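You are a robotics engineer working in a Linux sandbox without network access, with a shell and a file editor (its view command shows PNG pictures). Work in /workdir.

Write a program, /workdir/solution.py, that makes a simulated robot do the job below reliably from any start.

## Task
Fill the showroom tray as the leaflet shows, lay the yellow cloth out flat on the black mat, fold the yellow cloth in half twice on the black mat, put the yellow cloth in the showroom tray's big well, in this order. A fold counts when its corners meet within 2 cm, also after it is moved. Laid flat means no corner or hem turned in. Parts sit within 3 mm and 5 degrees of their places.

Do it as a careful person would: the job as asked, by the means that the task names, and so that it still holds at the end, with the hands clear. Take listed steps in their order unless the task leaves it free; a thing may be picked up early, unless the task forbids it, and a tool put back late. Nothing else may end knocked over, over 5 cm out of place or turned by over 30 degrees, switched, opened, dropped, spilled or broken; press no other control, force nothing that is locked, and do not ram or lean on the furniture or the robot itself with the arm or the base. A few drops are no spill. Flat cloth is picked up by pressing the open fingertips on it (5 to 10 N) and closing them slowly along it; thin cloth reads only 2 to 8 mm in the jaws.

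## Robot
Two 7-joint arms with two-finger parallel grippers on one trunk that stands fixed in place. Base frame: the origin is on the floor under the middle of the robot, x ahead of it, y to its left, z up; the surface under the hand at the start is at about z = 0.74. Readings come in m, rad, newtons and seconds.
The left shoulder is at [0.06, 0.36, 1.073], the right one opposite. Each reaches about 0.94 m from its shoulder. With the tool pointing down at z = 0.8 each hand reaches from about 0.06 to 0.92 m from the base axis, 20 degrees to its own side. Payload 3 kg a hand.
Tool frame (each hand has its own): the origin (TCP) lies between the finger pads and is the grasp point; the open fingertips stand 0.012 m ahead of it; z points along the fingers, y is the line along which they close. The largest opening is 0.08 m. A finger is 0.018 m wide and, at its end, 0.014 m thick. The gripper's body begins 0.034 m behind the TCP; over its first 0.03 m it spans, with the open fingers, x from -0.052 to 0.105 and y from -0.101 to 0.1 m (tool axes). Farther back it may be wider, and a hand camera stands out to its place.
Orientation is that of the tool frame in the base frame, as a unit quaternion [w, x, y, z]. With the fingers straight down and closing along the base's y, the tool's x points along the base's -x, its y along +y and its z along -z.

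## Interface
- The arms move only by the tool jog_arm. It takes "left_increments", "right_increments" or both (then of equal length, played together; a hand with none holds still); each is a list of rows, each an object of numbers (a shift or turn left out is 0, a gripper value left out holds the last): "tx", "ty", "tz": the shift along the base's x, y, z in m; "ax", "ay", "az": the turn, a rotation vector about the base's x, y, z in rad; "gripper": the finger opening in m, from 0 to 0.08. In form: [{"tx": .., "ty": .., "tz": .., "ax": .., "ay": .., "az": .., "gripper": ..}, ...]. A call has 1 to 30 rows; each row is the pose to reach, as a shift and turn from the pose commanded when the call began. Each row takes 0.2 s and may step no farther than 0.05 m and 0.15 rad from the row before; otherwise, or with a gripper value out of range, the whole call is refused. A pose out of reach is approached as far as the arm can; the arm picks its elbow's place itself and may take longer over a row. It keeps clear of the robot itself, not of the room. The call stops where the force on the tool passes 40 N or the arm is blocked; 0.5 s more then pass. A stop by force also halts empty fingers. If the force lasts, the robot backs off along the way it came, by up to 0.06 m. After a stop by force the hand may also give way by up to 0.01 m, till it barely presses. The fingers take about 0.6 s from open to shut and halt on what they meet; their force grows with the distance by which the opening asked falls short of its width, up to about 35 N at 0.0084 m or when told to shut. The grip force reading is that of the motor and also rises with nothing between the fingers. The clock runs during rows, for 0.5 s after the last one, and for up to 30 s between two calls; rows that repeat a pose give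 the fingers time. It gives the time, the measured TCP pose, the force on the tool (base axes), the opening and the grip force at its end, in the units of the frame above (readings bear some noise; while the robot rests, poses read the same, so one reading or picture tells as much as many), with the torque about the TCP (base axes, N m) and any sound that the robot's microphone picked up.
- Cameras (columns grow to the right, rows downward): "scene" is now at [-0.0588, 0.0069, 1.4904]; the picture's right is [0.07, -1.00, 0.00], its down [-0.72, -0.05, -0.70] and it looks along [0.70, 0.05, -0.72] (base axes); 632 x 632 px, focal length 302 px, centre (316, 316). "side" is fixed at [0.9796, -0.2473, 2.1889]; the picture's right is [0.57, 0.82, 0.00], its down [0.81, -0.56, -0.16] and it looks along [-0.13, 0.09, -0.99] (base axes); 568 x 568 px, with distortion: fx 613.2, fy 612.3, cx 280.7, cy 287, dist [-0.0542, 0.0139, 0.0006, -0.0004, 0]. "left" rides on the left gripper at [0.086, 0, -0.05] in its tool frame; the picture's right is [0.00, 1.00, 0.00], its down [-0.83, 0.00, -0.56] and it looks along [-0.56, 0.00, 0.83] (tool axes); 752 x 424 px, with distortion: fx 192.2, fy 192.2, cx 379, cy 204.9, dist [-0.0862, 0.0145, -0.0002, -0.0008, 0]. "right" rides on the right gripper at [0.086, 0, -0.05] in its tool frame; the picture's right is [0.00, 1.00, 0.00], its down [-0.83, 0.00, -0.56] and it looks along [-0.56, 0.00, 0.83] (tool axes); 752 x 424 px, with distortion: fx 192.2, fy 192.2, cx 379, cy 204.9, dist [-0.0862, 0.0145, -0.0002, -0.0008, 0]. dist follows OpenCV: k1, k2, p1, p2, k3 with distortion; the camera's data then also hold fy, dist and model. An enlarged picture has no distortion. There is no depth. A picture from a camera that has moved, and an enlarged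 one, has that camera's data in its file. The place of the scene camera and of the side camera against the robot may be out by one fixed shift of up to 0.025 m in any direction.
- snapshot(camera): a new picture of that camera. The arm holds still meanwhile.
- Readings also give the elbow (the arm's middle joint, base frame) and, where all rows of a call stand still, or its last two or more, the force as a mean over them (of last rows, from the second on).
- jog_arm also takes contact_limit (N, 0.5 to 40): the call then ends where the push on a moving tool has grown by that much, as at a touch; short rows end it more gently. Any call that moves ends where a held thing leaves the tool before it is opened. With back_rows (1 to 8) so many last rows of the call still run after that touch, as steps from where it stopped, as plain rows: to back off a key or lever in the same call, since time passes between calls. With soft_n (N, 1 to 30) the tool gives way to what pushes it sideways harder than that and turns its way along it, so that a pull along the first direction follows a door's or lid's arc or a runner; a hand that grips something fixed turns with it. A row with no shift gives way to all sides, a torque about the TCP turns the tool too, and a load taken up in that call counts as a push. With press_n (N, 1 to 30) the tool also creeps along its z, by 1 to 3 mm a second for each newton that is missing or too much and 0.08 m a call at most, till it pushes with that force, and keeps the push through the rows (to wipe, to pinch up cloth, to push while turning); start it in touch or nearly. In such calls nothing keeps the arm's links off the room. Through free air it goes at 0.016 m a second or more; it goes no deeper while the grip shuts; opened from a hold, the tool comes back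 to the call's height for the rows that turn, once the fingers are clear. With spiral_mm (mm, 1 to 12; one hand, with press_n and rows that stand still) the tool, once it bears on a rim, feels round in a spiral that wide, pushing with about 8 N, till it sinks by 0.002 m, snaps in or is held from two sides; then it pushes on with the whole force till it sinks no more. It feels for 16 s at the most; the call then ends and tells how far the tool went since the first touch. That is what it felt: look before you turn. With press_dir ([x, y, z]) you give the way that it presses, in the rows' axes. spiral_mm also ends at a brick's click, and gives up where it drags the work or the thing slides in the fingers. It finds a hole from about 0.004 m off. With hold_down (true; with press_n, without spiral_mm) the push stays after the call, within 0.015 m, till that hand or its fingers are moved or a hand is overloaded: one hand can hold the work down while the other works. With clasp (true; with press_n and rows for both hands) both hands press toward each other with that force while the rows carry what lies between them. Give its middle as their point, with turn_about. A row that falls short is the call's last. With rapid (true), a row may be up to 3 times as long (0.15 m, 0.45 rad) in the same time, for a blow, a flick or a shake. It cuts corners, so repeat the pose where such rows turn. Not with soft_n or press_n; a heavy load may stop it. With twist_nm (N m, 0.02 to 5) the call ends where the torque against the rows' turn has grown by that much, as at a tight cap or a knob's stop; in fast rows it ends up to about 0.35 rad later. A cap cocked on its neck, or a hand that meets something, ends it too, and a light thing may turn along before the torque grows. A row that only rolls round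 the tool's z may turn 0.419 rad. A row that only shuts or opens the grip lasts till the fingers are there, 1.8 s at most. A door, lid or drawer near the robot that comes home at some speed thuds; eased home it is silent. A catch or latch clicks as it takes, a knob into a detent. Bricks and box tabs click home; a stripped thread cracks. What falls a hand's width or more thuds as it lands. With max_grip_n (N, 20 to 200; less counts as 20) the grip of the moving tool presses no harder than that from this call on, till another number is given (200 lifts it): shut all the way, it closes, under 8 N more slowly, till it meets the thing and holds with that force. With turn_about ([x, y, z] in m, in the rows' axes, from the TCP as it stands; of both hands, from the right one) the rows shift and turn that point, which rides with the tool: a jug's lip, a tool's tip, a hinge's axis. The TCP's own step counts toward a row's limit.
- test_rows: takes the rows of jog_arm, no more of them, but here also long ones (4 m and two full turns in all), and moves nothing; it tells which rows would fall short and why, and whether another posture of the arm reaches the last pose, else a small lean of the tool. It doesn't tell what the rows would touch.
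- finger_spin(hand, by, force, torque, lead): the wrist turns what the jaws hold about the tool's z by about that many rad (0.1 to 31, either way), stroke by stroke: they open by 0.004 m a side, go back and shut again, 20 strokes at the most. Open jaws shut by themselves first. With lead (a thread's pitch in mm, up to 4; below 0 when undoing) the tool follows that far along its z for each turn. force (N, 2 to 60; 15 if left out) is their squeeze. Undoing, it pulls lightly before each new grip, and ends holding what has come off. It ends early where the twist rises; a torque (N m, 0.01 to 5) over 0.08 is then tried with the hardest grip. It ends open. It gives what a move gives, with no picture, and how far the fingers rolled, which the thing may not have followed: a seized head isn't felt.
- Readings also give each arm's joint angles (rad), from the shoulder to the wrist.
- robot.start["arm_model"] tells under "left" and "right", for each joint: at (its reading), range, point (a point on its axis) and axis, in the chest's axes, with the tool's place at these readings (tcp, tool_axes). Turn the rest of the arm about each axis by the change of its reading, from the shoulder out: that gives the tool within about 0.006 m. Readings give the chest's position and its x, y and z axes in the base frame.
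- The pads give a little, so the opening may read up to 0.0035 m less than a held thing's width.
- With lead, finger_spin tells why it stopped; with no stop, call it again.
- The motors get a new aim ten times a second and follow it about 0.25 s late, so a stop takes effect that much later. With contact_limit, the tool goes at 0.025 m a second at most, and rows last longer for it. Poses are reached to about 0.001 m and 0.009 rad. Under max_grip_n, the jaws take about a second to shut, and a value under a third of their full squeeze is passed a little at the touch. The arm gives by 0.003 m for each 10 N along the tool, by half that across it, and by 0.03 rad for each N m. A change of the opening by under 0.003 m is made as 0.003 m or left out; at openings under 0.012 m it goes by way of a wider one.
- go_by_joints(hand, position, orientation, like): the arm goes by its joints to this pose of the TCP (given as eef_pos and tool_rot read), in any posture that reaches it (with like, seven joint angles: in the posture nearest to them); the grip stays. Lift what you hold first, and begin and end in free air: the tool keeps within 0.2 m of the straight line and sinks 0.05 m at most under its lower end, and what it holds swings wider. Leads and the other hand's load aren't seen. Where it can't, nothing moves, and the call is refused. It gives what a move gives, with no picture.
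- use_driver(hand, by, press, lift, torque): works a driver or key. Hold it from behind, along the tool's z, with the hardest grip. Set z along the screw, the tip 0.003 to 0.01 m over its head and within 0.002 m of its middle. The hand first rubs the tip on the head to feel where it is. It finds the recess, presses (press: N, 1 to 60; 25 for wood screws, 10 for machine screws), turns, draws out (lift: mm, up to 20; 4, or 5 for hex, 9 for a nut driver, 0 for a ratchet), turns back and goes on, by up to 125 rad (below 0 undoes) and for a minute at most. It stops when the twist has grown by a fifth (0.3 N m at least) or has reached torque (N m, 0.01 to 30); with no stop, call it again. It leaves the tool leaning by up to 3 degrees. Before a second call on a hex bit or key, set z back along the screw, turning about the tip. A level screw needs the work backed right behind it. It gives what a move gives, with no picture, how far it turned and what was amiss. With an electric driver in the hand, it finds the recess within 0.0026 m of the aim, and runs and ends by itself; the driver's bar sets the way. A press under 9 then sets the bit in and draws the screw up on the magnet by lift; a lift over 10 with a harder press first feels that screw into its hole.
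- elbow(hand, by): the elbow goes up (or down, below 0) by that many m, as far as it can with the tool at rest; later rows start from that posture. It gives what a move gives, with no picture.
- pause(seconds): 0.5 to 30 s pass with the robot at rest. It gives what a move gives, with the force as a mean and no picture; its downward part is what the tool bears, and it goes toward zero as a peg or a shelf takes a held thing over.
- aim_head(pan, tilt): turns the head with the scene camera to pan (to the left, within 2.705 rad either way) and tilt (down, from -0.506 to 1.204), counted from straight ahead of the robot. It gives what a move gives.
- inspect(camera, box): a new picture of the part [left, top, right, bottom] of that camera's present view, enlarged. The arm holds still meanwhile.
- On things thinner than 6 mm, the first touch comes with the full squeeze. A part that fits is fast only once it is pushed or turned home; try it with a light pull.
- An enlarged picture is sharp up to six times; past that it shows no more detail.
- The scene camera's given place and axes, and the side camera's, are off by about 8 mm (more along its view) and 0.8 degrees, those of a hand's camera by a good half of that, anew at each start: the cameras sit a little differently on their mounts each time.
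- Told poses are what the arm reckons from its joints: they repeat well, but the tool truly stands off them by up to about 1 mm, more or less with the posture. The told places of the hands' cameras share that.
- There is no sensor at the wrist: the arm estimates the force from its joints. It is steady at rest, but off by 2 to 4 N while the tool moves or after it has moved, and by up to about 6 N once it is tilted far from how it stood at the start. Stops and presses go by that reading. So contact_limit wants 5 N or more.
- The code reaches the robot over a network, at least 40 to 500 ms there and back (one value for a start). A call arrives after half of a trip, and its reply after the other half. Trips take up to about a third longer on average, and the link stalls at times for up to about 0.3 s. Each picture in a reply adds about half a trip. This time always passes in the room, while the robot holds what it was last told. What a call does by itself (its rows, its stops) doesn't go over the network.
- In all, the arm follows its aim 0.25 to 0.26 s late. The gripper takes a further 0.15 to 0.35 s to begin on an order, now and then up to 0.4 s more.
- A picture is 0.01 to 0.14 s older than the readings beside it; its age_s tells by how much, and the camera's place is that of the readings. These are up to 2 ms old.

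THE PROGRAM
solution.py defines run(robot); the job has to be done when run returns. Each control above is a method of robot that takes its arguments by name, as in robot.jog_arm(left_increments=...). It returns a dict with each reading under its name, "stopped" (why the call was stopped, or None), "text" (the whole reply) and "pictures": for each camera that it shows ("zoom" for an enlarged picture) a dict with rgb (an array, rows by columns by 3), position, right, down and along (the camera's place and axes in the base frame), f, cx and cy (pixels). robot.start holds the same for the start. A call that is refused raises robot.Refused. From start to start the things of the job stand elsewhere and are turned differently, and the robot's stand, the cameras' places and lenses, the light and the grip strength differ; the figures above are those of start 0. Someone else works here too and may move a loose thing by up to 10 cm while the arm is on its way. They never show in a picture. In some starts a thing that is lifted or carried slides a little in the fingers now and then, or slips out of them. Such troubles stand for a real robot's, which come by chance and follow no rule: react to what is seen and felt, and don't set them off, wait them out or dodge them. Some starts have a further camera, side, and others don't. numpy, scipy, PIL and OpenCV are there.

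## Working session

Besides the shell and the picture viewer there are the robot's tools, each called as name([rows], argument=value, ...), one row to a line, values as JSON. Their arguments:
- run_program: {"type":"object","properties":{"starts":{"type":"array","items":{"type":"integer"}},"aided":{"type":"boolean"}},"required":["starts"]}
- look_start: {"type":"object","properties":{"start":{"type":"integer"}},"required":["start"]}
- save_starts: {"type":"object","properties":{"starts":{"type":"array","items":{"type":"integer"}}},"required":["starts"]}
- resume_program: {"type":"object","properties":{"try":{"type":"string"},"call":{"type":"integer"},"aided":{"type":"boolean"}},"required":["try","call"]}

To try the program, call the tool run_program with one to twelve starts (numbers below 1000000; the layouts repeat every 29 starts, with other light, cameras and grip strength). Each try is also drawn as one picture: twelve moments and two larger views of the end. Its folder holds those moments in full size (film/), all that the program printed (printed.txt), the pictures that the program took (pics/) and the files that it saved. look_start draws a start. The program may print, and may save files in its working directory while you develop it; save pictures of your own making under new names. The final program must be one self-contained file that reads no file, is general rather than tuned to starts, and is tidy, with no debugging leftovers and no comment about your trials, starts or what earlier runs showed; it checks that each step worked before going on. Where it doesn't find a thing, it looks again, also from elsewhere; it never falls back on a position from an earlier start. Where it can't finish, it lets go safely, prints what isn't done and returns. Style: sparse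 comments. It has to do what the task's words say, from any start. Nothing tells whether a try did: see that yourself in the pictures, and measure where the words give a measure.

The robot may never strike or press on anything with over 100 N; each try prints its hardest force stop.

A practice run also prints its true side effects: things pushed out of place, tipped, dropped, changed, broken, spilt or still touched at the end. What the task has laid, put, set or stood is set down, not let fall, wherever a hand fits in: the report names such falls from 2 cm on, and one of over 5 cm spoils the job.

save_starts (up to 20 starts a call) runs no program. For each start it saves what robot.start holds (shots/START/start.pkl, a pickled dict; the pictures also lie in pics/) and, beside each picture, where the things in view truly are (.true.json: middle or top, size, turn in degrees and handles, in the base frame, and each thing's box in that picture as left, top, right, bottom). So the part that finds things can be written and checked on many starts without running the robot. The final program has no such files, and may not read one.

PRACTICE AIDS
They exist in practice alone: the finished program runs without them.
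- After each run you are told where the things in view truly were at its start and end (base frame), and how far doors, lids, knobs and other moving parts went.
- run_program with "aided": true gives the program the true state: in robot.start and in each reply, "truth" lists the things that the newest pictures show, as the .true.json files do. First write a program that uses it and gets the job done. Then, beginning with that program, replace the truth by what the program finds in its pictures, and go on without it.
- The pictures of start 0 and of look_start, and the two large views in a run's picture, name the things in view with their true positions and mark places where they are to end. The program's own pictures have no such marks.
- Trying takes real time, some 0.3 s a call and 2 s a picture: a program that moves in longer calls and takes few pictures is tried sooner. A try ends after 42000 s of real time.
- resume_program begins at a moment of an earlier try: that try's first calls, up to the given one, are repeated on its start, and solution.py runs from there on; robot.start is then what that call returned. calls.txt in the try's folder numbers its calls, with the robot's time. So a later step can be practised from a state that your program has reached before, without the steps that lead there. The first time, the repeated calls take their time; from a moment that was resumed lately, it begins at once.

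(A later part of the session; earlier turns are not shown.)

View /workdir/tmp/m1.png

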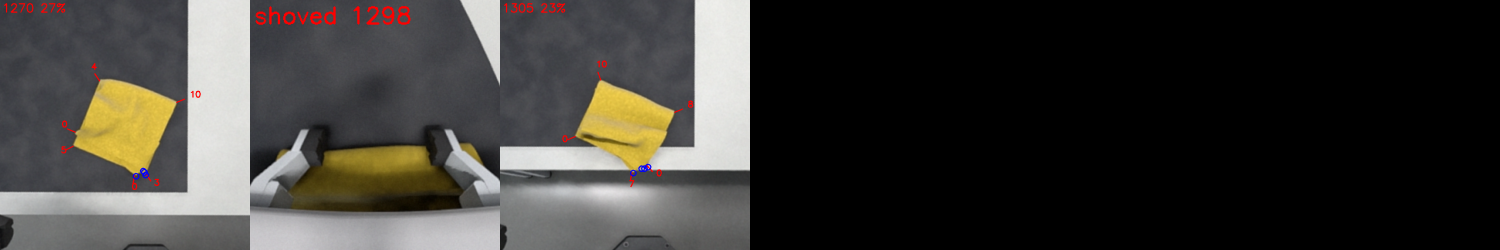

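```bash
cd /workdir && wc -l src/*.py && cat src/e_cloth.py
```

```text
   338 src/a_core.py
   465 src/b_see.py
   315 src/c_room.py
   504 src/d_tray.py
   650 src/e_cloth.py
    41 src/f_main.py
  2313 total


# ---------------------------------------------------------------- seeing the cloth

SIDE, CELL, FRINGE = 0.27, 0.001, 0.002
AHEAD, LEFT = np.eye(2)
Tip = collections.namedtuple('Tip', 'pos inward merit index')


class Outline:
    """The rim of the yellow area that a view shows at this height, anticlockwise in steps of a millimetre.

    Its corners are the outermost points near right, far right, far left and near left.
    """

    def __init__(self, view, z, middle):
        grid = mesh(middle - 0.33, middle + 0.33, CELL)
        pixels = view.project(np.dstack([grid, np.full(grid.shape[:2], z)]))
        shown = view.sees(pixels, 1) & (sample(hand_mask(view), pixels) == 0)
        mask = ((sample(tint(view, 'yellow'), pixels) > 0.5) & shown).astype(np.uint8)
        mask = cv2.morphologyEx(mask, cv2.MORPH_CLOSE, np.ones((3, 3), np.uint8))
        rims = cv2.findContours(mask, cv2.RETR_EXTERNAL, cv2.CHAIN_APPROX_NONE)[0]
        rim = max(rims, key=cv2.contourArea, default=np.zeros((1, 1, 2), np.int32))
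        self.z, self.area = z, cv2.contourArea(rim) * CELL ** 2
        self.found = self.area > 0.004
        if not self.found:
            return
        self.middle = grid[cv2.drawContours(0 * mask, [rim], 0, 1, cv2.FILLED) > 0].mean(0)
        self.whole = ndimage.binary_erosion(shown, iterations=3)[rim[:, 0, 1], rim[:, 0, 0]].mean() > 0.98
        loop = grid[rim[:, 0, 1], rim[:, 0, 0]][np.arange(-1, len(rim))]
        run = np.r_[0, np.cumsum(np.linalg.norm(np.diff(ndimage.gaussian_filter1d(loop, 1, axis=0), axis=0), axis=1))]
        self.points = np.stack([np.interp(np.arange(0, run[-1], CELL), run, loop[:, k]) for k in range(2)], -1)
        self.tips = [self.tip(view, k) for k in self.bends()]
        axis = along(wrap(math.radians(cv2.minAreaRect((self.points / CELL).astype(np.float32))[2]), QUARTER))
        self.corners = np.array([self.points[np.argmax(self.points @ (ahead * axis + left * perp(axis)))]
                                 for ahead, left in ((-1, -1), (1, -1), (1, 1), (-1, 1))])
        hems = np.roll(self.corners, -1, axis=0) - self.corners
        depth = np.min([(self.points - a) @ perp(unit(hem)) for a, hem in zip(self.corners, hems)], axis=0)
        self.sides, self.dent, self.bulge = np.linalg.norm(hems, axis=1), depth.max(), -depth.min()
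        self.across = unit(hems[1] - hems[3])
        self.ahead = -perp(self.across)

    def stretch(self, first, last):
        return self.points[np.arange(first, last + 1) % len(self.points)]

    def bends(self):
        back, ahead = (np.roll(self.points, n, axis=0) - self.points for n in (14, -14))
        turn = np.arctan2(ahead[:, 0] * back[:, 1] - ahead[:, 1] * back[:, 0], -(ahead * back).sum(1))
        return np.flatnonzero((turn > 0.5) & (turn == ndimage.maximum_filter1d(turn, 25, mode='wrap')))

    def tip(self, view, k):
        """A bend of the rim, with a merit that tells how much it looks like one of the cloth's own corners."""
        sides, rough = [], 0.0
        for points in (self.stretch(k + 3, k + 28), self.stretch(k - 28, k - 3)):
            _, spread, axes = np.linalg.svd(points - points.mean(0))
            sides.append(axes[0] * np.sign(axes[0] @ (points.mean(0) - self.points[k])))
            rough += spread[1] / 5
        blunt = math.acos(np.clip(sides[0] @ sides[1], -1, 1)) - QUARTER
        patch = self.points[k] + lattice(*[np.linspace(0.006, 0.036, 11)] * 2) @ np.array(sides)
        light = sample(cv2.blur(view.rgb[..., 0], (3, 3)), view.project(np.c_[patch, np.full(len(patch), self.z)]))
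        shade = light.std() / max(light.mean(), 1)
        merit = math.exp(-(blunt / (0.5 if blunt > 0 else 1.0)) ** 2 - (rough / 0.004) ** 2 - (shade / 0.12) ** 2)
        return Tip(self.points[k], unit(sides[0] + sides[1]), merit, k)

    def edge_point(self, direction, start=None):
        """Where a line from the middle leaves the cloth in this direction."""
        offsets = self.points - (self.middle if start is None else start)
        return self.points[np.argmax(offsets @ direction - 30 * np.abs(offsets @ perp(direction)))] - FRINGE * direction

    def shortfall(self):
        """How far the rim stays short of the corners of the flat cloth that fits it best."""
        half = SIDE / 2 + 0.0005
        place = optimize.least_squares(lambda p: rim_distance((self.points - p[:2]) @ rot_z(p[2])[:2, :2], (half, half), 0),
                                       [*self.middle, heading(self.ahead)], loss='cauchy', f_scale=0.002).x
        corners = place[:2] + lattice((-half, half), (-half, half)) @ rot_z(-place[2])[:2, :2]
        return np.linalg.norm(corners[:, None] - self.points, axis=-1).min(1).max()

    def foothold(self, direction):
        """A spot far out in this direction, and an opening, at which both fingertips stand well on the cloth."""
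        rim = self.points.astype(np.float32)
        for opening, ahead in itertools.product((0.07, 0.04, 0.01), np.arange(0.2, -0.01, -0.005)):
            spot, aside = self.middle + ahead * direction, (opening / 2 + 0.007) * perp(direction)
            if all(cv2.pointPolygonTest(rim, tuple(map(float, tip)), True) > 0.02 for tip in (spot - aside, spot + aside)):
                break
        return spot, opening


def front_edge(view, mat, table):
    """How far ahead the table begins: at the first big change of colour on this side of the mat."""
    grid = mesh(mat.pos[:2] - [MAT.half[0] + 0.15, 0.15], mat.pos[:2] + [-MAT.half[0] - 0.012, 0.15], 0.002)[::-1]
    pixels = view.project(np.dstack([grid, np.full(grid.shape[:2], table)]))
    colours = sample(view.rgb, pixels).astype(float)
    clear = view.sees(pixels, 1) & (sample(hand_mask(view), pixels) == 0) & (sample(tint(view, 'yellow'), pixels) < 0.1)
    clear &= clear[:5].all(0)
    change = np.linalg.norm(colours - np.median(colours[:5], axis=0), axis=-1)
    steps = np.flatnonzero((((change > 35) & clear).sum(1) > 0.6 * clear.sum(1)) & (clear.sum(1) > 15))
    return [grid[step, 0, 0] for step in steps[:1]]


# ---------------------------------------------------------------- handling the cloth

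SPLAY = 0.28  # by which hands that work side by side lean apart
LEVEL = np.array([0, -1.5, 0])  # the tilt that points the fingers ahead
CLAMP = np.array([-QUARTER, -SPLAY, 0])  # the right hand's angles before that tilt
WAY_IN = (0.035, 0.07, 0.16, 0), (0.045, 0.07, 0.14, 0.5), (0.045, 0.06, 0.11, 1), (0.045, 0.015, -0.007, 1), (0, 0, -0.007, 1)
PACKET_OVER = 0.036  # how far the packet's corners hang over the table's edge to be clamped


class Hands:
    """Moves with cloth in the fingers. A grip is the fingertips' offset from the held middle, and the hand's angles."""

    def __init__(self, room):
        self.room, self.rig = room, room.rig
        self.surface, self.push = room.mat.pos[2], 0
        self.bench = np.array([room.mat.pos[0] - 0.05, max(0.03, room.tray.pos[1] + 0.27)])

    def toe(self, arm, spot, yaw, pitches):
        """The pose with the fingertips' lowest edge on this spot, at the first of these pitches in reach."""
        for pitch in pitches:
            toe = tool_rot([yaw, pitch, 0]) @ [-0.009 * np.sign(pitch), 0, TIP]
            pose = arm.unwrap(np.r_[at(spot, self.surface + 0.001) - toe, yaw, pitch, 0])
            if min(arm.slack([pose, raised(pose, 0.05)])) > 0.008:
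                return pose
        return None

    def held(self, grips, middle, rise, tilt=0 * UP):
        """Poses for these grips; a hand leans toward its shoulder as far as it must to get there."""
        poses = {}
        for arm, (offset, angles) in grips.items():
            point, axis = at(middle + offset, self.surface + rise), at(perp(along(arm.azimuth(middle + offset))), 0)
            for lean in np.arange(0, 0.31 + min(3 * rise, 0.4) + max(tilt @ axis, 0), 0.05):
                rot = rot_vec(-lean * axis) @ rot_vec(tilt) @ tool_rot(angles)
                poses[arm] = np.r_[point - TIP * rot[:, 2], tool_angles(rot, angles[0])]
                if arm.slack(poses[arm]) > 0.015:
                    break
        return poses

    def fits(self, poses):
        return all(pose is not None and arm.slack(pose) > 0.005 and
                   min(self.room.gaps(arm, raised(pose, 0.004), 0.04, self.room.parts).values()) > 0
                   for arm, pose in poses.items())

    def grips(self, arms):
        """The held middle and the grips, as the hands stand."""
        tips = {arm: (arm.pos + TIP * arm.rot[:, 2])[:2] for arm in arms}
        middle = np.mean(list(tips.values()), axis=0)
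        return middle, {arm: (tips[arm] - middle, arm.angles.copy()) for arm in arms}

    @staticmethod
    def turned(grips, by):
        return {arm: (rot_z(by)[:2, :2] @ offset, angles + [by, 0, 0]) for arm, (offset, angles) in grips.items()}

    def rise(self, arms, by=0.1):
        return self.rig.go({arm: [raised(arm.pose, min(by, 0.02)), raised(arm.pose, by)] for arm in arms}, speed=0.1)

    def withdraw(self):
        """Bring both hands up and well apart."""
        rig = self.rig
        low = [arm for arm in rig.arms if arm.pos[2] < self.surface + 0.1]
        if low:
            self.rise(low)
        line = (rig.left.pos - rig.right.pos)[:2]
        if line[1] < 0.3:
            rig.go({arm: [moved(arm.pose, arm.side * (0.02 * unit(line) + aside * LEFT), aside / 5) for aside in (0, 0.12)]
                    for arm in rig.arms})

    def approach(self, poses, opening):
        """Bring the open hands over these poses; tell whether they got there."""
        room, rig = self.room, self.rig
        self.withdraw()
        for arm in rig.arms:
            if arm not in poses:
                room.park(arm)
        for arm, pose in poses.items():
            if not room.travel(arm, moved(pose, arm.side * 0.12 * LEFT * (len(poses) - 1), 0.13), opening):
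                return False
        return rig.go({arm: [raised(pose, 0.06)] for arm, pose in poses.items()}, opening=opening)

    def land(self, poses, force):
        """Press the fingertips down with this force, over and above what the arms read in free air."""
        if not self.rig.go({arm: [raised(pose, 0.006)] for arm, pose in poses.items()}, speed=0.07):
            return False
        self.push = force + float(np.clip(max(arm.read('ft_force')[2] for arm in poses), 0, 5))
        for _ in range(3):
            self.press(poses, [next(iter(poses)).opening] * 5)
            note('landed', self.push, poses)
            if min(arm.read('ft_force')[2] for arm in poses) > self.push - 2.5:
                break
        return not self.rig.last['stopped']

    def jaws(self, arms, openings, shift=0 * UP, **options):
        rows = [dict(zip(('gripper', 'tx', 'ty', 'tz'), map(float, (opening, *(shift * k / len(openings))))))
                for k, opening in enumerate(openings, 1)]
        for arm in arms:
            arm.opening = float(openings[-1])
        return self.rig.jog(dict.fromkeys(arms, rows), max_grip_n=200, **options)

    def press(self, arms, openings):
        return self.jaws(arms, openings, press_n=self.push, press_dir=[0, 0, -1])

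    def rub(self, arm, *shifts):
        """Move the landed fingertips slowly along, pressing."""
        return arm.go(*[moved(arm.pose, shift) for shift in shifts], speed=0.025, press_n=self.push, press_dir=[0, 0, -1])

    def shut(self, arms):
        """Close the landed fingers slowly, and lift them clear."""
        if self.press(arms, np.r_[np.arange(next(iter(arms)).opening, 0, -0.005)[1:], 0, 0, 0])['stopped']:
            self.press(arms, [0] * 4)
        self.rise(arms, 0.012)
        note('pinched', *[arm.width for arm in arms])

    def pinch(self, poses, toward=None):
        """Gather the top layer between the fingertips; a hand that misses tries again, a little toward that point."""
        empty, opening = poses, 0.04
        if not self.approach(poses, opening):
            return False
        for force in (5.5, 7.5, 9):
            if not self.land(empty, force):
                break
            self.shut(empty)
            empty = {arm: pose if toward is None else moved(pose, 0.012 * unit(toward - pose[:2]))
                     for arm, pose in empty.items() if not self.holds(arm)}
            if not empty:
                return True
            for arm in empty:
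                arm.grip(opening)
        self.let_go(poses)
        return False

    @staticmethod
    def holds(arm):
        return 0.0008 < arm.width < 0.02

    def let_go(self, arms):
        self.jaws(arms, np.maximum((0.012, 0.02, 0.025, 0.025, 0.025), max(arm.opening for arm in arms)))
        self.rise(arms, 0.05)
        self.rig.go({arm: [raised(arm.pose, 0.05)] for arm in arms}, speed=0.05, opening=0.08)

    def carry(self, grips, *place, **options):
        """Take the held cloth to this middle, rise and tilt; if that fails, put it down."""
        poses = self.held(grips, *place)
        for _ in range(3):
            self.rig.go({arm: [pose] for arm, pose in poses.items()}, **options)
            if not all(map(self.holds, grips)):
                break
            if 'contact_limit' in options or all(norm(arm.pos - pose[:3]) < 0.015 for arm, pose in poses.items()):
                return True
            if not any(arm.lost for arm in grips):
                break
        note('carry failed', self.rig.last['stopped'], *[arm.width for arm in grips])
        self.put_down(list(grips))
        return False

    def put_down(self, arms):
        """Feel the way down to the free part of the table with whatever is still held, and let go."""
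        if any(map(self.holds, arms)):
            middle = self.grips(arms)[0]
            shift, drop = np.maximum(self.bench - middle, (-1, 0)), self.surface + 0.05 - min(arm.pos[2] for arm in arms)
            lift = (0.25 + drop) * (self.room.off_tray(middle) < 0.05)
            for step in (at(0 * shift, lift), at(shift + 0.04 * AHEAD, 0), at(-0.12 * AHEAD, drop - lift)):
                self.rig.go({arm: [arm.pose + np.r_[step, 0, 0, 0]] for arm in arms}, speed=0.05, contact_limit=12)
        self.let_go(arms)

    def lay(self, grips, end, way, length, tilt):
        """Lay the hanging cloth out behind the hands, which go that way to the end."""
        return self.follow(grips, end, way, (-length - 0.04, length + 0.01, tilt), (0.03 - length, length - 0.025, tilt),
                           (-0.025, 0.022, tilt / 2), (0, 0.009, 0))

    def follow(self, grips, origin, way, *path):
        """Carry the cloth through these steps: distance that way from the origin, rise, and tilt of the hands."""
        return all(self.carry(grips, origin + ahead * way, rise, tilt * at(perp(way), 0), speed=0.08) for ahead, rise, tilt in path)

    def clamp(self, spot):
        """Take all layers that overhang the table's edge here between the level fingers of the right hand."""
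< truncated lines 283-405 >
...        yaw, room = heading(line) + skew, norm(line) * math.cos(skew)
            poses = {arm: self.toe(arm, spot, yaw + math.pi * (arm.side < 0), (0, -0.15, -0.3)[2 * (room < 0.19):])
                     for arm, spot in zip(self.rig.arms, spots)}
            if room > 0.094 and abs(wrap(yaw - 1.75)) < 1 and self.fits(poses):
                return poses
        return None

    def choose(self, cloth):
        """The best pair of tips, with the shift that first brings it within reach."""
        options = []
        for merit, spots, way in sorted(self.pairs(cloth), key=lambda pair: -pair[0])[:8]:
            toward = self.bench - spots.mean(0)
            shifts = [size * unit(toward) for size in np.r_[0, np.arange(0.04, norm(toward) + 0.04, 0.03)]]
            shift = next((shift for shift in shifts if self.stance(spots + 0.7 * shift)), None)
            if shift is not None:
                options.append((merit - 0.5 * (1 + self.moves) ** 2 * shift.any(), spots, way, shift))
        return max(options, key=lambda option: option[0], default=None)

    def spread(self, cloth):
        """Take two tips, pull the cloth taut between them and lay it out."""
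        rig, arms, choice = self.rig, self.rig.arms, self.choose(cloth)
        if choice is None or len(self.areas) > 1 and max(self.areas[-2:] + [cloth.area]) < 0.5 * SIDE ** 2:
            return self.fetch(cloth)
        merit, spots, way, shift = choice
        note('pair', round(merit, 2), *spots, way, shift)
        if shift.any():
            return self.move(cloth, shift)
        if not self.pinch(self.stance(spots), toward=cloth.middle):
            return self.missed.extend(spots)
        middle, grips = self.grips(arms)

        def apart(width, spacing):
            return {arm: (arm.side * spacing / 2 * LEFT, np.array([arm.side * QUARTER, -0.3 * (width < 0.19), 0]))
                    for arm in arms}

        width = 2 * norm(grips[rig.left][0]) - 0.003
        self.areas.append(cloth.area)
        self.where, self.rucks, self.missed, self.moves = self.bench, [], [], 0
        if not (self.carry(grips, middle, 0.12, speed=0.15) and self.carry(apart(width, width), self.bench, 0.3) and
                self.carry(apart(width, 0.36), self.bench, 0.3, speed=0.025, contact_limit=5)):
            return None
        width = 2 * norm(self.grips(arms)[1][rig.left][0]) - 0.008
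        length, area = self.hanging(self.bench, 0.3)
        note('taut', round(width, 3), round(length, 3), round(area / SIDE ** 2, 2))
        grips = apart(width, width)
        # Held by a whole hem, it is let go over the table's edge, where the pinched rucks fall open.
        self.over_edge = not self.over_edge and way < 0 and 0.2 < width < SIDE and area > 0.68 * SIDE ** 2 and length > 0.19
        if self.over_edge:
            end, way, tilt = np.array([self.room.front - 0.03, self.home[1]]), -AHEAD, 0.6
            self.lays += 1
        else:
            ends = [np.array([self.room.front + ahead, self.bench[1] + max(0, width / 2 - 0.13)]) for ahead in np.arange(0.3, 0.23, -0.01)]
            end, way, tilt = next((end for end in ends if self.fits(self.held(grips, end, 0.009))), ends[-1]), AHEAD, 0
            self.rucks = [end + offset for offset, _ in grips.values()]
        self.where = end - 0.11 * way
        if self.lay(grips, end, way, np.clip(length, 0.21, 0.25), tilt):
            self.let_go(arms)
        return None

    def move(self, cloth, shift):
        """Draw the whole cloth along by its leading side."""
        self.moves += 1
        if self.moves < 6 and self.slide(*cloth.foothold(unit(shift)), shift):
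            self.where, self.rucks = cloth.middle + shift, [ruck + shift for ruck in self.rucks]
        else:
            self.fetch(cloth)

    def fetch(self, cloth):
        """Lift the cloth by one tip, so that its folds fall open, and lay it out where both hands get at it."""
        tips = [(tip.merit, tip.pos + 0.026 * tip.inward) for tip in cloth.tips] + [(0, cloth.middle)]
        tips.sort(key=lambda tip: sum(norm(tip[1] - other) < 0.03 for other in self.missed) - tip[0])
        arms = self.rig.arms[::1 if cloth.middle[1] > self.bench[1] - 0.08 else -1]
        for (_, spot), arm, turn in itertools.product(tips, arms, (0, 0.8, 1.6, 2.4)):
            square = heading(spot - cloth.middle) + turn
            pose = self.toe(arm, spot, square, (0, 0.3, 0.6))
            if pose is not None:
                pose[2] += self.room.floor(spot) - self.room.table
            if self.fits({arm: pose}):
                break
        else:
            raise Trouble('the cloth is out of reach')
        note('fetch', arm.name, spot)
        if not self.pinch({arm: pose}, toward=cloth.middle):
            return self.missed.append(spot)
        middle, grips = self.grips([arm])
        end = np.array([self.room.front + 0.13, self.bench[1] + 0.185 + 0.035 * arm.side])
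        upright = {arm: (0 * end, arm.angles * [1, 0, 0])}
        upright[arm][1][0] = arm.azimuth(end) + arm.side * np.clip(arm.side * (arm.angles[0] - arm.azimuth(middle)), 1, 4)
        self.where, self.rucks, self.missed, self.areas, self.moves = end - 0.18 * LEFT, [end], [], [], 0
        if self.carry(grips, middle, 0.2, speed=0.12) and self.carry(grips, end - 0.37 * LEFT, 0.38, speed=0.15) and \
                self.lay(upright, end, LEFT, 0.33, 0):
            self.let_go([arm])
        return None

    # -- folding

    def fold_once(self, cloth):
        """Lift the flat cloth by the middles of its side hems, and lay it down doubled."""
        across, poses = cloth.across, {}
        for arm, middle in zip(self.rig.arms, (cloth.corners[2:].mean(0), cloth.corners[:2].mean(0))):
            spot = cloth.edge_point(arm.side * across, middle) - arm.side * 0.008 * across
            spot += perp(across) * ((middle - spot) @ perp(across))
            poses[arm] = self.toe(arm, spot, heading(arm.side * across), (0, -0.15, -0.3, -0.35))
        if not self.fits(poses):
            return self.move(cloth, self.home - 0.025 * AHEAD - cloth.middle)
        if not self.pinch(poses):
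            return None
        middle, grips = self.grips(poses)
        square, brink = self.turned(grips, QUARTER - heading(across)), self.room.front - 0.035 - self.home[0]
        self.where = self.home
        self.over_edge = self.laid = self.folded = self.moves = False
        # Drawn up over the table's edge, the two layers lie down without a tuck.
        if self.carry(grips, middle, 0.145, speed=0.12) and \
                self.follow(square, self.home, AHEAD, (brink, 0.145, 0), (brink, 0.05, 0.15), (-0.04, 0.022, 0.3), (0, 0.009, 0.3)):
            self.rig.pause(1.5)
            self.take_end(square)
        return None

    def take_end(self, grips):
        """Lay the strip with its left corners over the table's edge, and bring the right hand round to those."""
        room, (left, right), way = self.room, self.rig.arms, along(QUARTER / 2)
        corner = np.array([room.front - 0.032, max(0.08, room.tray.pos[1] + 0.395)])
        end = corner + 0.122 * way - SIDE / 2 * perp(way)
        for share in np.linspace(0, 1, 4):
            slant = self.turned(grips, share * heading(way))
            slant[left] = slant[left][0] * (1 - 0.04 * share), np.array([QUARTER, -SPLAY, 0])
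            if not self.carry(slant, (1 - share) * (self.home - 0.07 * AHEAD) + share * (end - 0.25 * way), 0.14, speed=0.1):
                return
        self.where = end - SIDE / 4 * way
        if not self.follow(slant, end, way, (-0.13, 0.095, 0.1), (-0.035, 0.03, 0.15), (0, 0.011, 0.1)):
            return
        self.let_go([right])
        over = self.held({right: (0 * way, CLAMP)}, corner - [0, 0.065], 0.16)[right]
        right.go(level(right.pose, over[2]), over)
        for _ in range(2):
            strip = Outline(right.camera.zoom(cube(at(corner + 0.05 * AHEAD, self.surface), [0.07, 0.1, 0])), self.surface, corner)
            if not strip.found:
                break
            a, b = (strip.edge_point(side * LEFT, np.array([room.front + 0.004, corner[1]])) for side in (1, -1))
            corner = (a + b) / 2 + perp(a - b) / 2 + 0.004 * LEFT
            note('corner', LAST[0], corner, corner)
            if self.clamp(np.array([room.front - 0.006, corner[1]])):
                middle, grips = self.hoist([left, right], 0.26)
                return grips and self.fold_again(grips, corner - middle, -perp(way))
        self.let_go([left])

    def lying_corner(self, arm, near, outward):
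        """The corner of the cloth on the mat that lies farthest out this way, as this hand sees it."""
        grid = mesh(near - 0.05, near + 0.05, CELL)
        points = np.dstack([grid, np.full(grid.shape[:2], self.surface + 0.002)])
        view = arm.camera.zoom(points)
        cloth = grid[ndimage.binary_opening(sample(tint(view, 'yellow'), view.project(points)) > 0.5)]
        out = cloth @ outward
        corner = cloth[out > out.max() - 0.006].mean(0) + 0.004 * outward if len(cloth) else near
        note('corner', view, near, corner)
        return corner

    def fold_again(self, grips, corner, length):
        """Draw the hanging strip's free end over the table's edge onto the mat, and bring the held end down onto it.

        The held corner's offset and the strip's lengthwise direction are those at which it was taken.
        """
        way, start = along(-0.33), np.maximum(self.room.mat.pos[:2] - MAT.half[:2] + [0.035, 0.14], 0.14)
        self.where = start + 0.07 * way
        if not self.follow(self.turned(grips, heading(way) - heading(length)), start, way, (-0.135, 0.26, 0), (-0.135, 0.035, 0),
                           (0.08, 0.035, 0), (0.175, 0.12, 0), (0.115, 0.117, 0)):
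            return
        left, right = (self.lying_corner(arm, start + 0.025 * way + arm.side * SIDE / 4 * perp(way), unit(arm.side * perp(way) - way)) for arm in grips)
        way = unit(way - 2 * perp(unit(left - right)))
        turn = heading(way) - heading(length) + 0.06
        note('turn', heading(way), corner)
        end = right + 0.002 * perp(way) - rot_z(turn)[:2, :2] @ (corner + 0.003 * LEFT)
        if self.follow(self.turned(grips, turn), end, way, (0.027, 0.045, -0.1), (0.009, 0.016, -0.15)):
            self.unclamp(grips, -along(turn))
            self.folds = 2

    def shove(self, cloth, by):
        """Push the packet this much nearer to the table's edge; the fingers lean over its fold, so that it can't buckle."""
        arm, way = self.rig.left, unit(cloth.ahead + AHEAD)
        spot = cloth.edge_point(way, cloth.middle - 0.01 * LEFT) + 0.03 * way
        poses = {arm: self.toe(arm, spot, max(-0.4, arm.azimuth(spot) - 0.25), [0.65])}
        if self.fits(poses) and self.approach(poses, 0.07) and self.land(poses, 4):
            start = raised(arm.pose, 0.0015)
            arm.go(start, moved(start, -(by / way[0] + 0.034) * way), speed=0.01)
            note('shoved', self)
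            arm.go(raised(arm.pose, 0.004), moved(arm.pose, 0.03 * way, 0.008), speed=0.03)
            self.where = cloth.middle - by * way

    def loose_corner(self, cloth):
        """Where the packet's four corners would be if they didn't droop over the table's edge."""
        hem = cloth.edge_point(-LEFT, np.maximum(cloth.corners[0] + 0.015 * AHEAD, (self.room.front + 0.004, -1)))
        way = unit(hem - cloth.corners[1] - 0.1 * unit(cloth.corners[2] - cloth.corners[3]))
        return hem + way * ((cloth.corners[3] - hem) @ way)

    def stow(self, cloth, corner):
        """Take the packet by its four corners where they overhang, and lay it out in the big well."""
        room, arm, way = self.room, self.rig.right, along(self.room.tray.yaw + 0.72)
        spot = np.minimum(corner + 0.031 * unit(cloth.corners[2] - corner), (room.front - 0.006, 1))
        grips = {arm: (0 * way, np.array([heading(way) - QUARTER, max(heading(cloth.middle - spot) - SPLAY, -0.2), 0]))}
        note('stow', spot, grips[arm][1])
        if self.approach(self.held({arm: (0 * way, CLAMP)}, spot - WAY_IN[0][:2], 0.1), 0.08) and self.clamp(spot) and \
                self.hoist([arm], 0.21, min(0, 0.17 - spot[1]))[1]:
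            self.where = room.tray.pos[:2]
            if self.follow(grips, self.where, way, (-0.11, 0.21, 0), (-0.11, 0.18, 0), (-0.07, 0.148, 0.1),
                           (0.027, 0.045, 0.2), (0.052, 0.02, 0.2)):
                self.unclamp([arm], way, 0.006)

    # -- the whole

    @staticmethod
    def measures(cloth, side, short, long, dent, bulge):
        """Whether the cloth lies as a neat square of this size."""
        return side - short < cloth.sides.min() and cloth.sides.max() < side + long and cloth.dent < dent and cloth.bulge < bulge

    def flat(self, cloth):
        """Whether no corner or hem is turned in; a cloth that has been laid out many times keeps some waves."""
        return self.measures(cloth, SIDE, 0.012, 0.02, 0.008, 0.012) and cloth.area > SIDE ** 2 and \
            abs(heading(cloth.ahead)) < 0.3 and cloth.shortfall() + cloth.bulge < min(0.015 + 0.0006 * self.lays, 0.02)

    def on_mat(self, cloth):
        return self.room.off_mat(cloth.points).max() < 0.008 * bool(self.folds)

    def in_well(self, cloth):
        tray = self.room.tray
        return rim_distance((cloth.points - tray.pos[:2]) @ tray.rot[:2, :2], (0.087, 0.089), 0).max() < 0.01

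    def finish(self):
        for _ in range(100):
            cloth = self.look()
            if self.folds == 2 and self.measures(cloth, SIDE / 2, 0.02 + 0.015 * self.folded, 0.018, 0.008, 0.016 + 0.007 * self.folded):
                if self.in_well(cloth):
                    return
                self.folded = self.folded or self.on_mat(cloth)
                if self.folded and self.moves < 5 and self.room.off_mat(cloth.middle) < 0.03:
                    corner = self.loose_corner(cloth)
                    short = min(PACKET_OVER + corner[0], cloth.middle[0] - 0.04) - self.room.front
                    self.moves += 1
                    if short < 0.012:
                        self.stow(cloth, corner)
                    else:
                        self.shove(cloth, short + 0.01 * (self.moves > 2))
                    continue
            self.folds, self.laid = 0, self.flat(cloth) and (self.laid or self.on_mat(cloth))
            if self.room.off_tray(cloth.points).min() < 0:
                self.fetch(cloth)
            elif cloth.points[:, 0].min() < self.room.front + 0.004:
                self.move(cloth, max(0.06, self.home[0] + SIDE / 2 - cloth.edge_point(AHEAD)[0]) * AHEAD)
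            elif not self.flat(cloth):
                self.spread(cloth)
            elif not self.laid:
                self.move(cloth, self.room.mat.pos[:2] - MAT.half[:2] + 0.012 - cloth.points.min(0))
            else:
                self.fold_once(cloth)
        raise Trouble('the cloth would not come right')
```

```bash
cd /workdir && sed -n 280,408p src/e_cloth.py; cat src/f_main.py; cat dev/w.py dev/k5.py
```

```text
            self.jaws([arm], np.linspace(0.075, 0.02, 12), at(spot - brink, 0.008))
            self.jaws([arm], (0.015, 0.01, 0.005, 0, 0, 0))
            note('open', self)
            if self.holds(arm):
                return True
        arm.grip(0.08)
        arm.go(*[pose for pose in way_in[-2::-1] if pose[2] > arm.pos[2] - 0.02], speed=0.12)
        return False

    def hoist(self, arms, rise, aside=0.0):
        """Lift the clamped cloth, and turn the right hand's fingers down on the way; tell the held middle and the grips."""
        (middle, grips), right = self.grips(arms), self.rig.right
        for ahead, up, tilt in ((0.01, 0.05, 1), (0.06, 0.12, 0.5), (0.1, rise, 0)):
            grips[right] = grips[right][0], tool_angles(rot_vec(tilt * LEVEL) @ tool_rot(CLAMP), CLAMP[0])
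            if not self.carry(grips, middle + [ahead, aside * (1 - tilt) ** 3], up, speed=0.07):
                return middle, None
        return middle, grips

    def unclamp(self, arms, way, stroke=0.0):
        """Let go so that the clamped flap falls that way, pat it down, and stroke its upper layers out this far."""
        right = self.rig.right
        flap = moved(right.pose, 0.018 * way, -0.004)
        self.jaws(arms, (0.012, 0.02, 0.03, 0.03, 0.03))
        note('open', self)
        self.rig.go({arm: [moved(arm.pose, ahead * way * (arm is right), up) for ahead, up in ((0.015, 0.01), (0.035, 0.05))]
                     for arm in arms}, speed=0.04)
        note('open', self)
        self.rig.go({arm: [raised(flap, 0.054) if arm is right else moved(arm.pose, 0.04 * LEFT)] for arm in arms}, speed=0.04, opening=0)
        self.land({right: flap}, 4)
        note('open', self)
        if stroke:
            self.rub(right, stroke * way)
        right.go(raised(right.pose, 0.05), speed=0.05)
        self.jaws(arms, [0.08])

    def slide(self, spot, opening, shift):
        """Draw the cloth along under the open fingertips."""
        for pitch, arm, turn in itertools.product((0, 0.15, 0.3, 0.45, 0.6), self.rig.arms, (0, math.pi)):
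            start, end = (self.toe(arm, p, heading(shift) + turn, [pitch]) for p in (spot, spot + shift + 0.008 * unit(shift)))
            if self.fits({arm: start}) and self.fits({arm: end}) and abs(start[3] - end[3]) < 1:
                if not (self.approach({arm: start}, opening) and self.land({arm: start}, 4.5)):
                    return False
                self.rub(arm, shift + 0.008 * unit(shift), shift)
                return self.rise([arm], 0.06)
        return False


class Folder(Hands):
    def __init__(self, room):
        super().__init__(room)
        self.where, self.home = room.mat.pos[:2], room.mat.pos[:2] - [0.03, 0.033]
        self.rucks, self.missed, self.areas = [], [], []
        self.folds = self.moves = self.lays = 0
        self.over_edge = self.laid = self.folded = False
        self.chance = np.random.default_rng(0)

    # -- looking

    def view_of(self, spot):
        """A picture from straight above, clear of the fingers."""
        room, rig = self.room, self.rig
        arm = rig.left if spot[1] > room.tray.pos[1] + 0.2 else rig.right
        self.withdraw()
        room.park(rig.other(arm))
        yaw = arm.azimuth(spot) - 1.3 * (arm is rig.right)
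        eye = at(spot - 0.1 * along(yaw), self.surface + 0.35)
        room.travel(arm, np.r_[eye - tool_rot([yaw, 0.6, 0]) @ LENS_PLACE, yaw, 0.6, 0], 0.08)
        return arm.camera.zoom(cube(at(spot, self.surface), [0.24, 0.24, 0]))

    def look(self):
        room = self.room
        for self.where in (self.where, room.mat.pos[:2], self.bench, room.tray.pos[:2]):
            for _ in range(3):
                view = self.view_of(self.where)
                cloth = Outline(view, room.floor(self.where) + 0.004, self.where)
                room.fronts += front_edge(view, room.mat, room.table)
                if not cloth.found:
                    break
                off, self.where = norm(cloth.middle - self.where), cloth.middle
                if cloth.whole and off < 0.1:
                    break
            if cloth.found:
                note('look', cloth, self)
                return cloth
        raise Trouble('the cloth was not found')

    def hanging(self, middle, rise):
        """The length and the area of the cloth as it hangs from the hands, seen from the head."""
        points = lattice([middle[0]], middle[1] + np.arange(-0.2, 0.2, 0.004), self.surface + np.arange(rise, 0, -0.004))
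        view = self.rig.head.zoom(points)
        mask = sample(tint(view, 'yellow'), view.project(points)).reshape(100, -1) > 0.5
        note('hanging', view)
        return 0.004 * np.sum(mask.sum(0) > 10), 0.004 ** 2 * mask.sum()

    # -- laying it flat

    def pairs(self, cloth):
        """Ways to take two tips of the cloth: (merit, spots for the left and the right hand, side that they lie on)."""
        for a, b in itertools.permutations(cloth.tips, 2):
            line, span = unit(a.pos - b.pos), norm(a.pos - b.pos)
            way = np.sign((cloth.middle - a.pos) @ perp(line))
            spots = np.array([tip.pos + 0.024 * tip.inward + 0.008 * way * perp(line) for tip in (a, b)])
            if norm(spots[0] - spots[1]) < 0.095 or abs(wrap(heading(spots[0] - spots[1]) - 1.75)) > 1.15:
                continue
            first, last = (a.index, b.index)[::-int(way)]
            between = cloth.stretch(first, last + len(cloth.points) * (last < first))
            notch = np.max((between - a.pos) @ perp(line) * way)
            spoilt = sum(norm(spot - other) < 0.035 for spot in spots for other in self.rucks + self.missed)
            hem = math.exp(-((len(between) * CELL - SIDE) / 0.035) ** 2) * (cloth.area > 0.4 * SIDE ** 2)
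            merit = a.merit + b.merit + (1 + hem) * math.sqrt(a.merit * b.merit) + min(span, SIDE) + 0.5 * hem - \
                25 * notch - 0.5 * (way > 0) - 0.4 * spoilt - 3 * (span > 0.3 and cloth.area > 0.7 * SIDE ** 2)
            yield merit + self.chance.normal(0, 0.2 * (len(self.areas) > 4)), spots, way

    def stance(self, spots):
        """Poses of both hands on these spots, back to back, if there are any."""
        line = spots[0] - spots[1]
        for skew in (0, -0.25, 0.25, -0.5, 0.5, -0.7, 0.7):
            yaw, room = heading(line) + skew, norm(line) * math.cos(skew)
            poses = {arm: self.toe(arm, spot, yaw + math.pi * (arm.side < 0), (0, -0.15, -0.3)[2 * (room < 0.19):])
                     for arm, spot in zip(self.rig.arms, spots)}
            if room > 0.094 and abs(wrap(yaw - 1.75)) < 1 and self.fits(poses):
                return poses
        return None

    def choose(self, cloth):
        """The best pair of tips, with the shift that first brings it within reach."""
        options = []
        for merit, spots, way in sorted(self.pairs(cloth), key=lambda pair: -pair[0])[:8]:
            toward = self.bench - spots.mean(0)


# ---------------------------------------------------------------- the job

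def fill_tray(room):
    room.find_tray()
    room.find_leaflet()
    missing = room.survey(STOCK)
    if missing:
        raise Trouble('not all parts were found')
    room.calibrate()
    room.find_mat()
    Filler(room).fill()


def fold_cloth(room):
    Folder(room).finish()


def clear_hands(room):
    """Set down whatever is still held, and take both hands up and away."""
    for arm in room.rig.arms:
        if arm.opening == 0:
            arm.go(level(arm.pose, room.table + TIP), speed=0.025, contact_limit=7)
            arm.grip(min(arm.width + 0.012, 0.08))
        if arm.pos[2] < room.table + 0.15:
            arm.go(level(arm.pose, room.table + 0.16), speed=0.1)
    for arm in room.rig.arms * bool(room.tray):
        room.park(arm)


def run(robot):
    room = Room(Rig(robot))
    left = ['fill the showroom tray', 'lay the cloth flat, fold it twice and put it in the big well']
    try:
        for step in (fill_tray, fold_cloth):
            step(room)
            left.pop(0)
    except (Trouble, robot.Refused) as trouble:
        print(f"Not done: {'; '.join(left)} ({trouble})")
    clear_hands(room)

def _no(self, *a): raise Trouble('undone')
Folder.spread = Folder.fetch = _no
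MOMENTS = {1269: 186, 844: 187}
def job(robot):
    room = resumed(robot, MOMENTS[min(MOMENTS, key=lambda t: abs(t - SPY[0].t))]); F = Folder(room); F.where = np.array([0.665, 0.168]); F.folds = 2
    o = F.look(); arm = F.rig.right
    if 'CLOSE' in globals():
        c = at(o.corners[0] + 0.012, 0.746); room.park(F.rig.left)
        for d, h in ((0.15, 0.17), (0.17, 0.1)):
            rot = tool_rot([0.6, 0.6 + math.atan2(d, h), 0]); 
            if room.aim(arm, c, [c + at(d * unit(c[:2] - o.middle), h)]):
                SHOTS.append(arm.camera.zoom(cube(c, [0.04, 0.04, 0.01])).rgb[..., ::-1].copy())
    F.shove(o, PACKET_OVER + F.loose_corner(o)[0] - room.front); F.look()
    return 'done'
def run(robot): guarded(robot, job)

def closeups(F):
    room, arm = F.room, F.rig.right
    c = at(Outline(LAST[0], 0.752, F.where).corners[2], 0.752) - [0.012, 0.012, 0]
    for h in (0.78, 0.0, 1.57):
        if room.aim(arm, c, [c + at(d * along(h), 0.17) for d in (0.15, 0.11, 0.07)]): arm.camera.zoom(cube(c, [0.04, 0.04, 0.01]))
def job(robot):
    rig = Rig(robot); room = Room(rig); fill_tray(room); LIMIT[0] = 70
    print('%.0f' % SPY[0].t, 'TRAY FILLED')
    pickle.dump(dict(start={k: robot.start[k] for k in ('arm_model', 'chest position')}, cams={c.name: (c.mount.tolist(), c.gain.tolist()) for c in (rig.head, rig.left.camera, rig.right.camera)},
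                     well=room.tray.pos.tolist(), leaflet=[v.tolist() for v in room.leaflet]), open('base.pkl', 'wb'))
    ends = []
    for k in range(1):
        F = Folder(room)
        if k: F.where = room.tray.pos[:2]
        F.finish(); ends.append(int(gaps4().max())); closeups(F)
        if SPY[0].t > 2100: break
    clear_hands(room); return str(ends)
def run(robot): guarded(robot, job)
```

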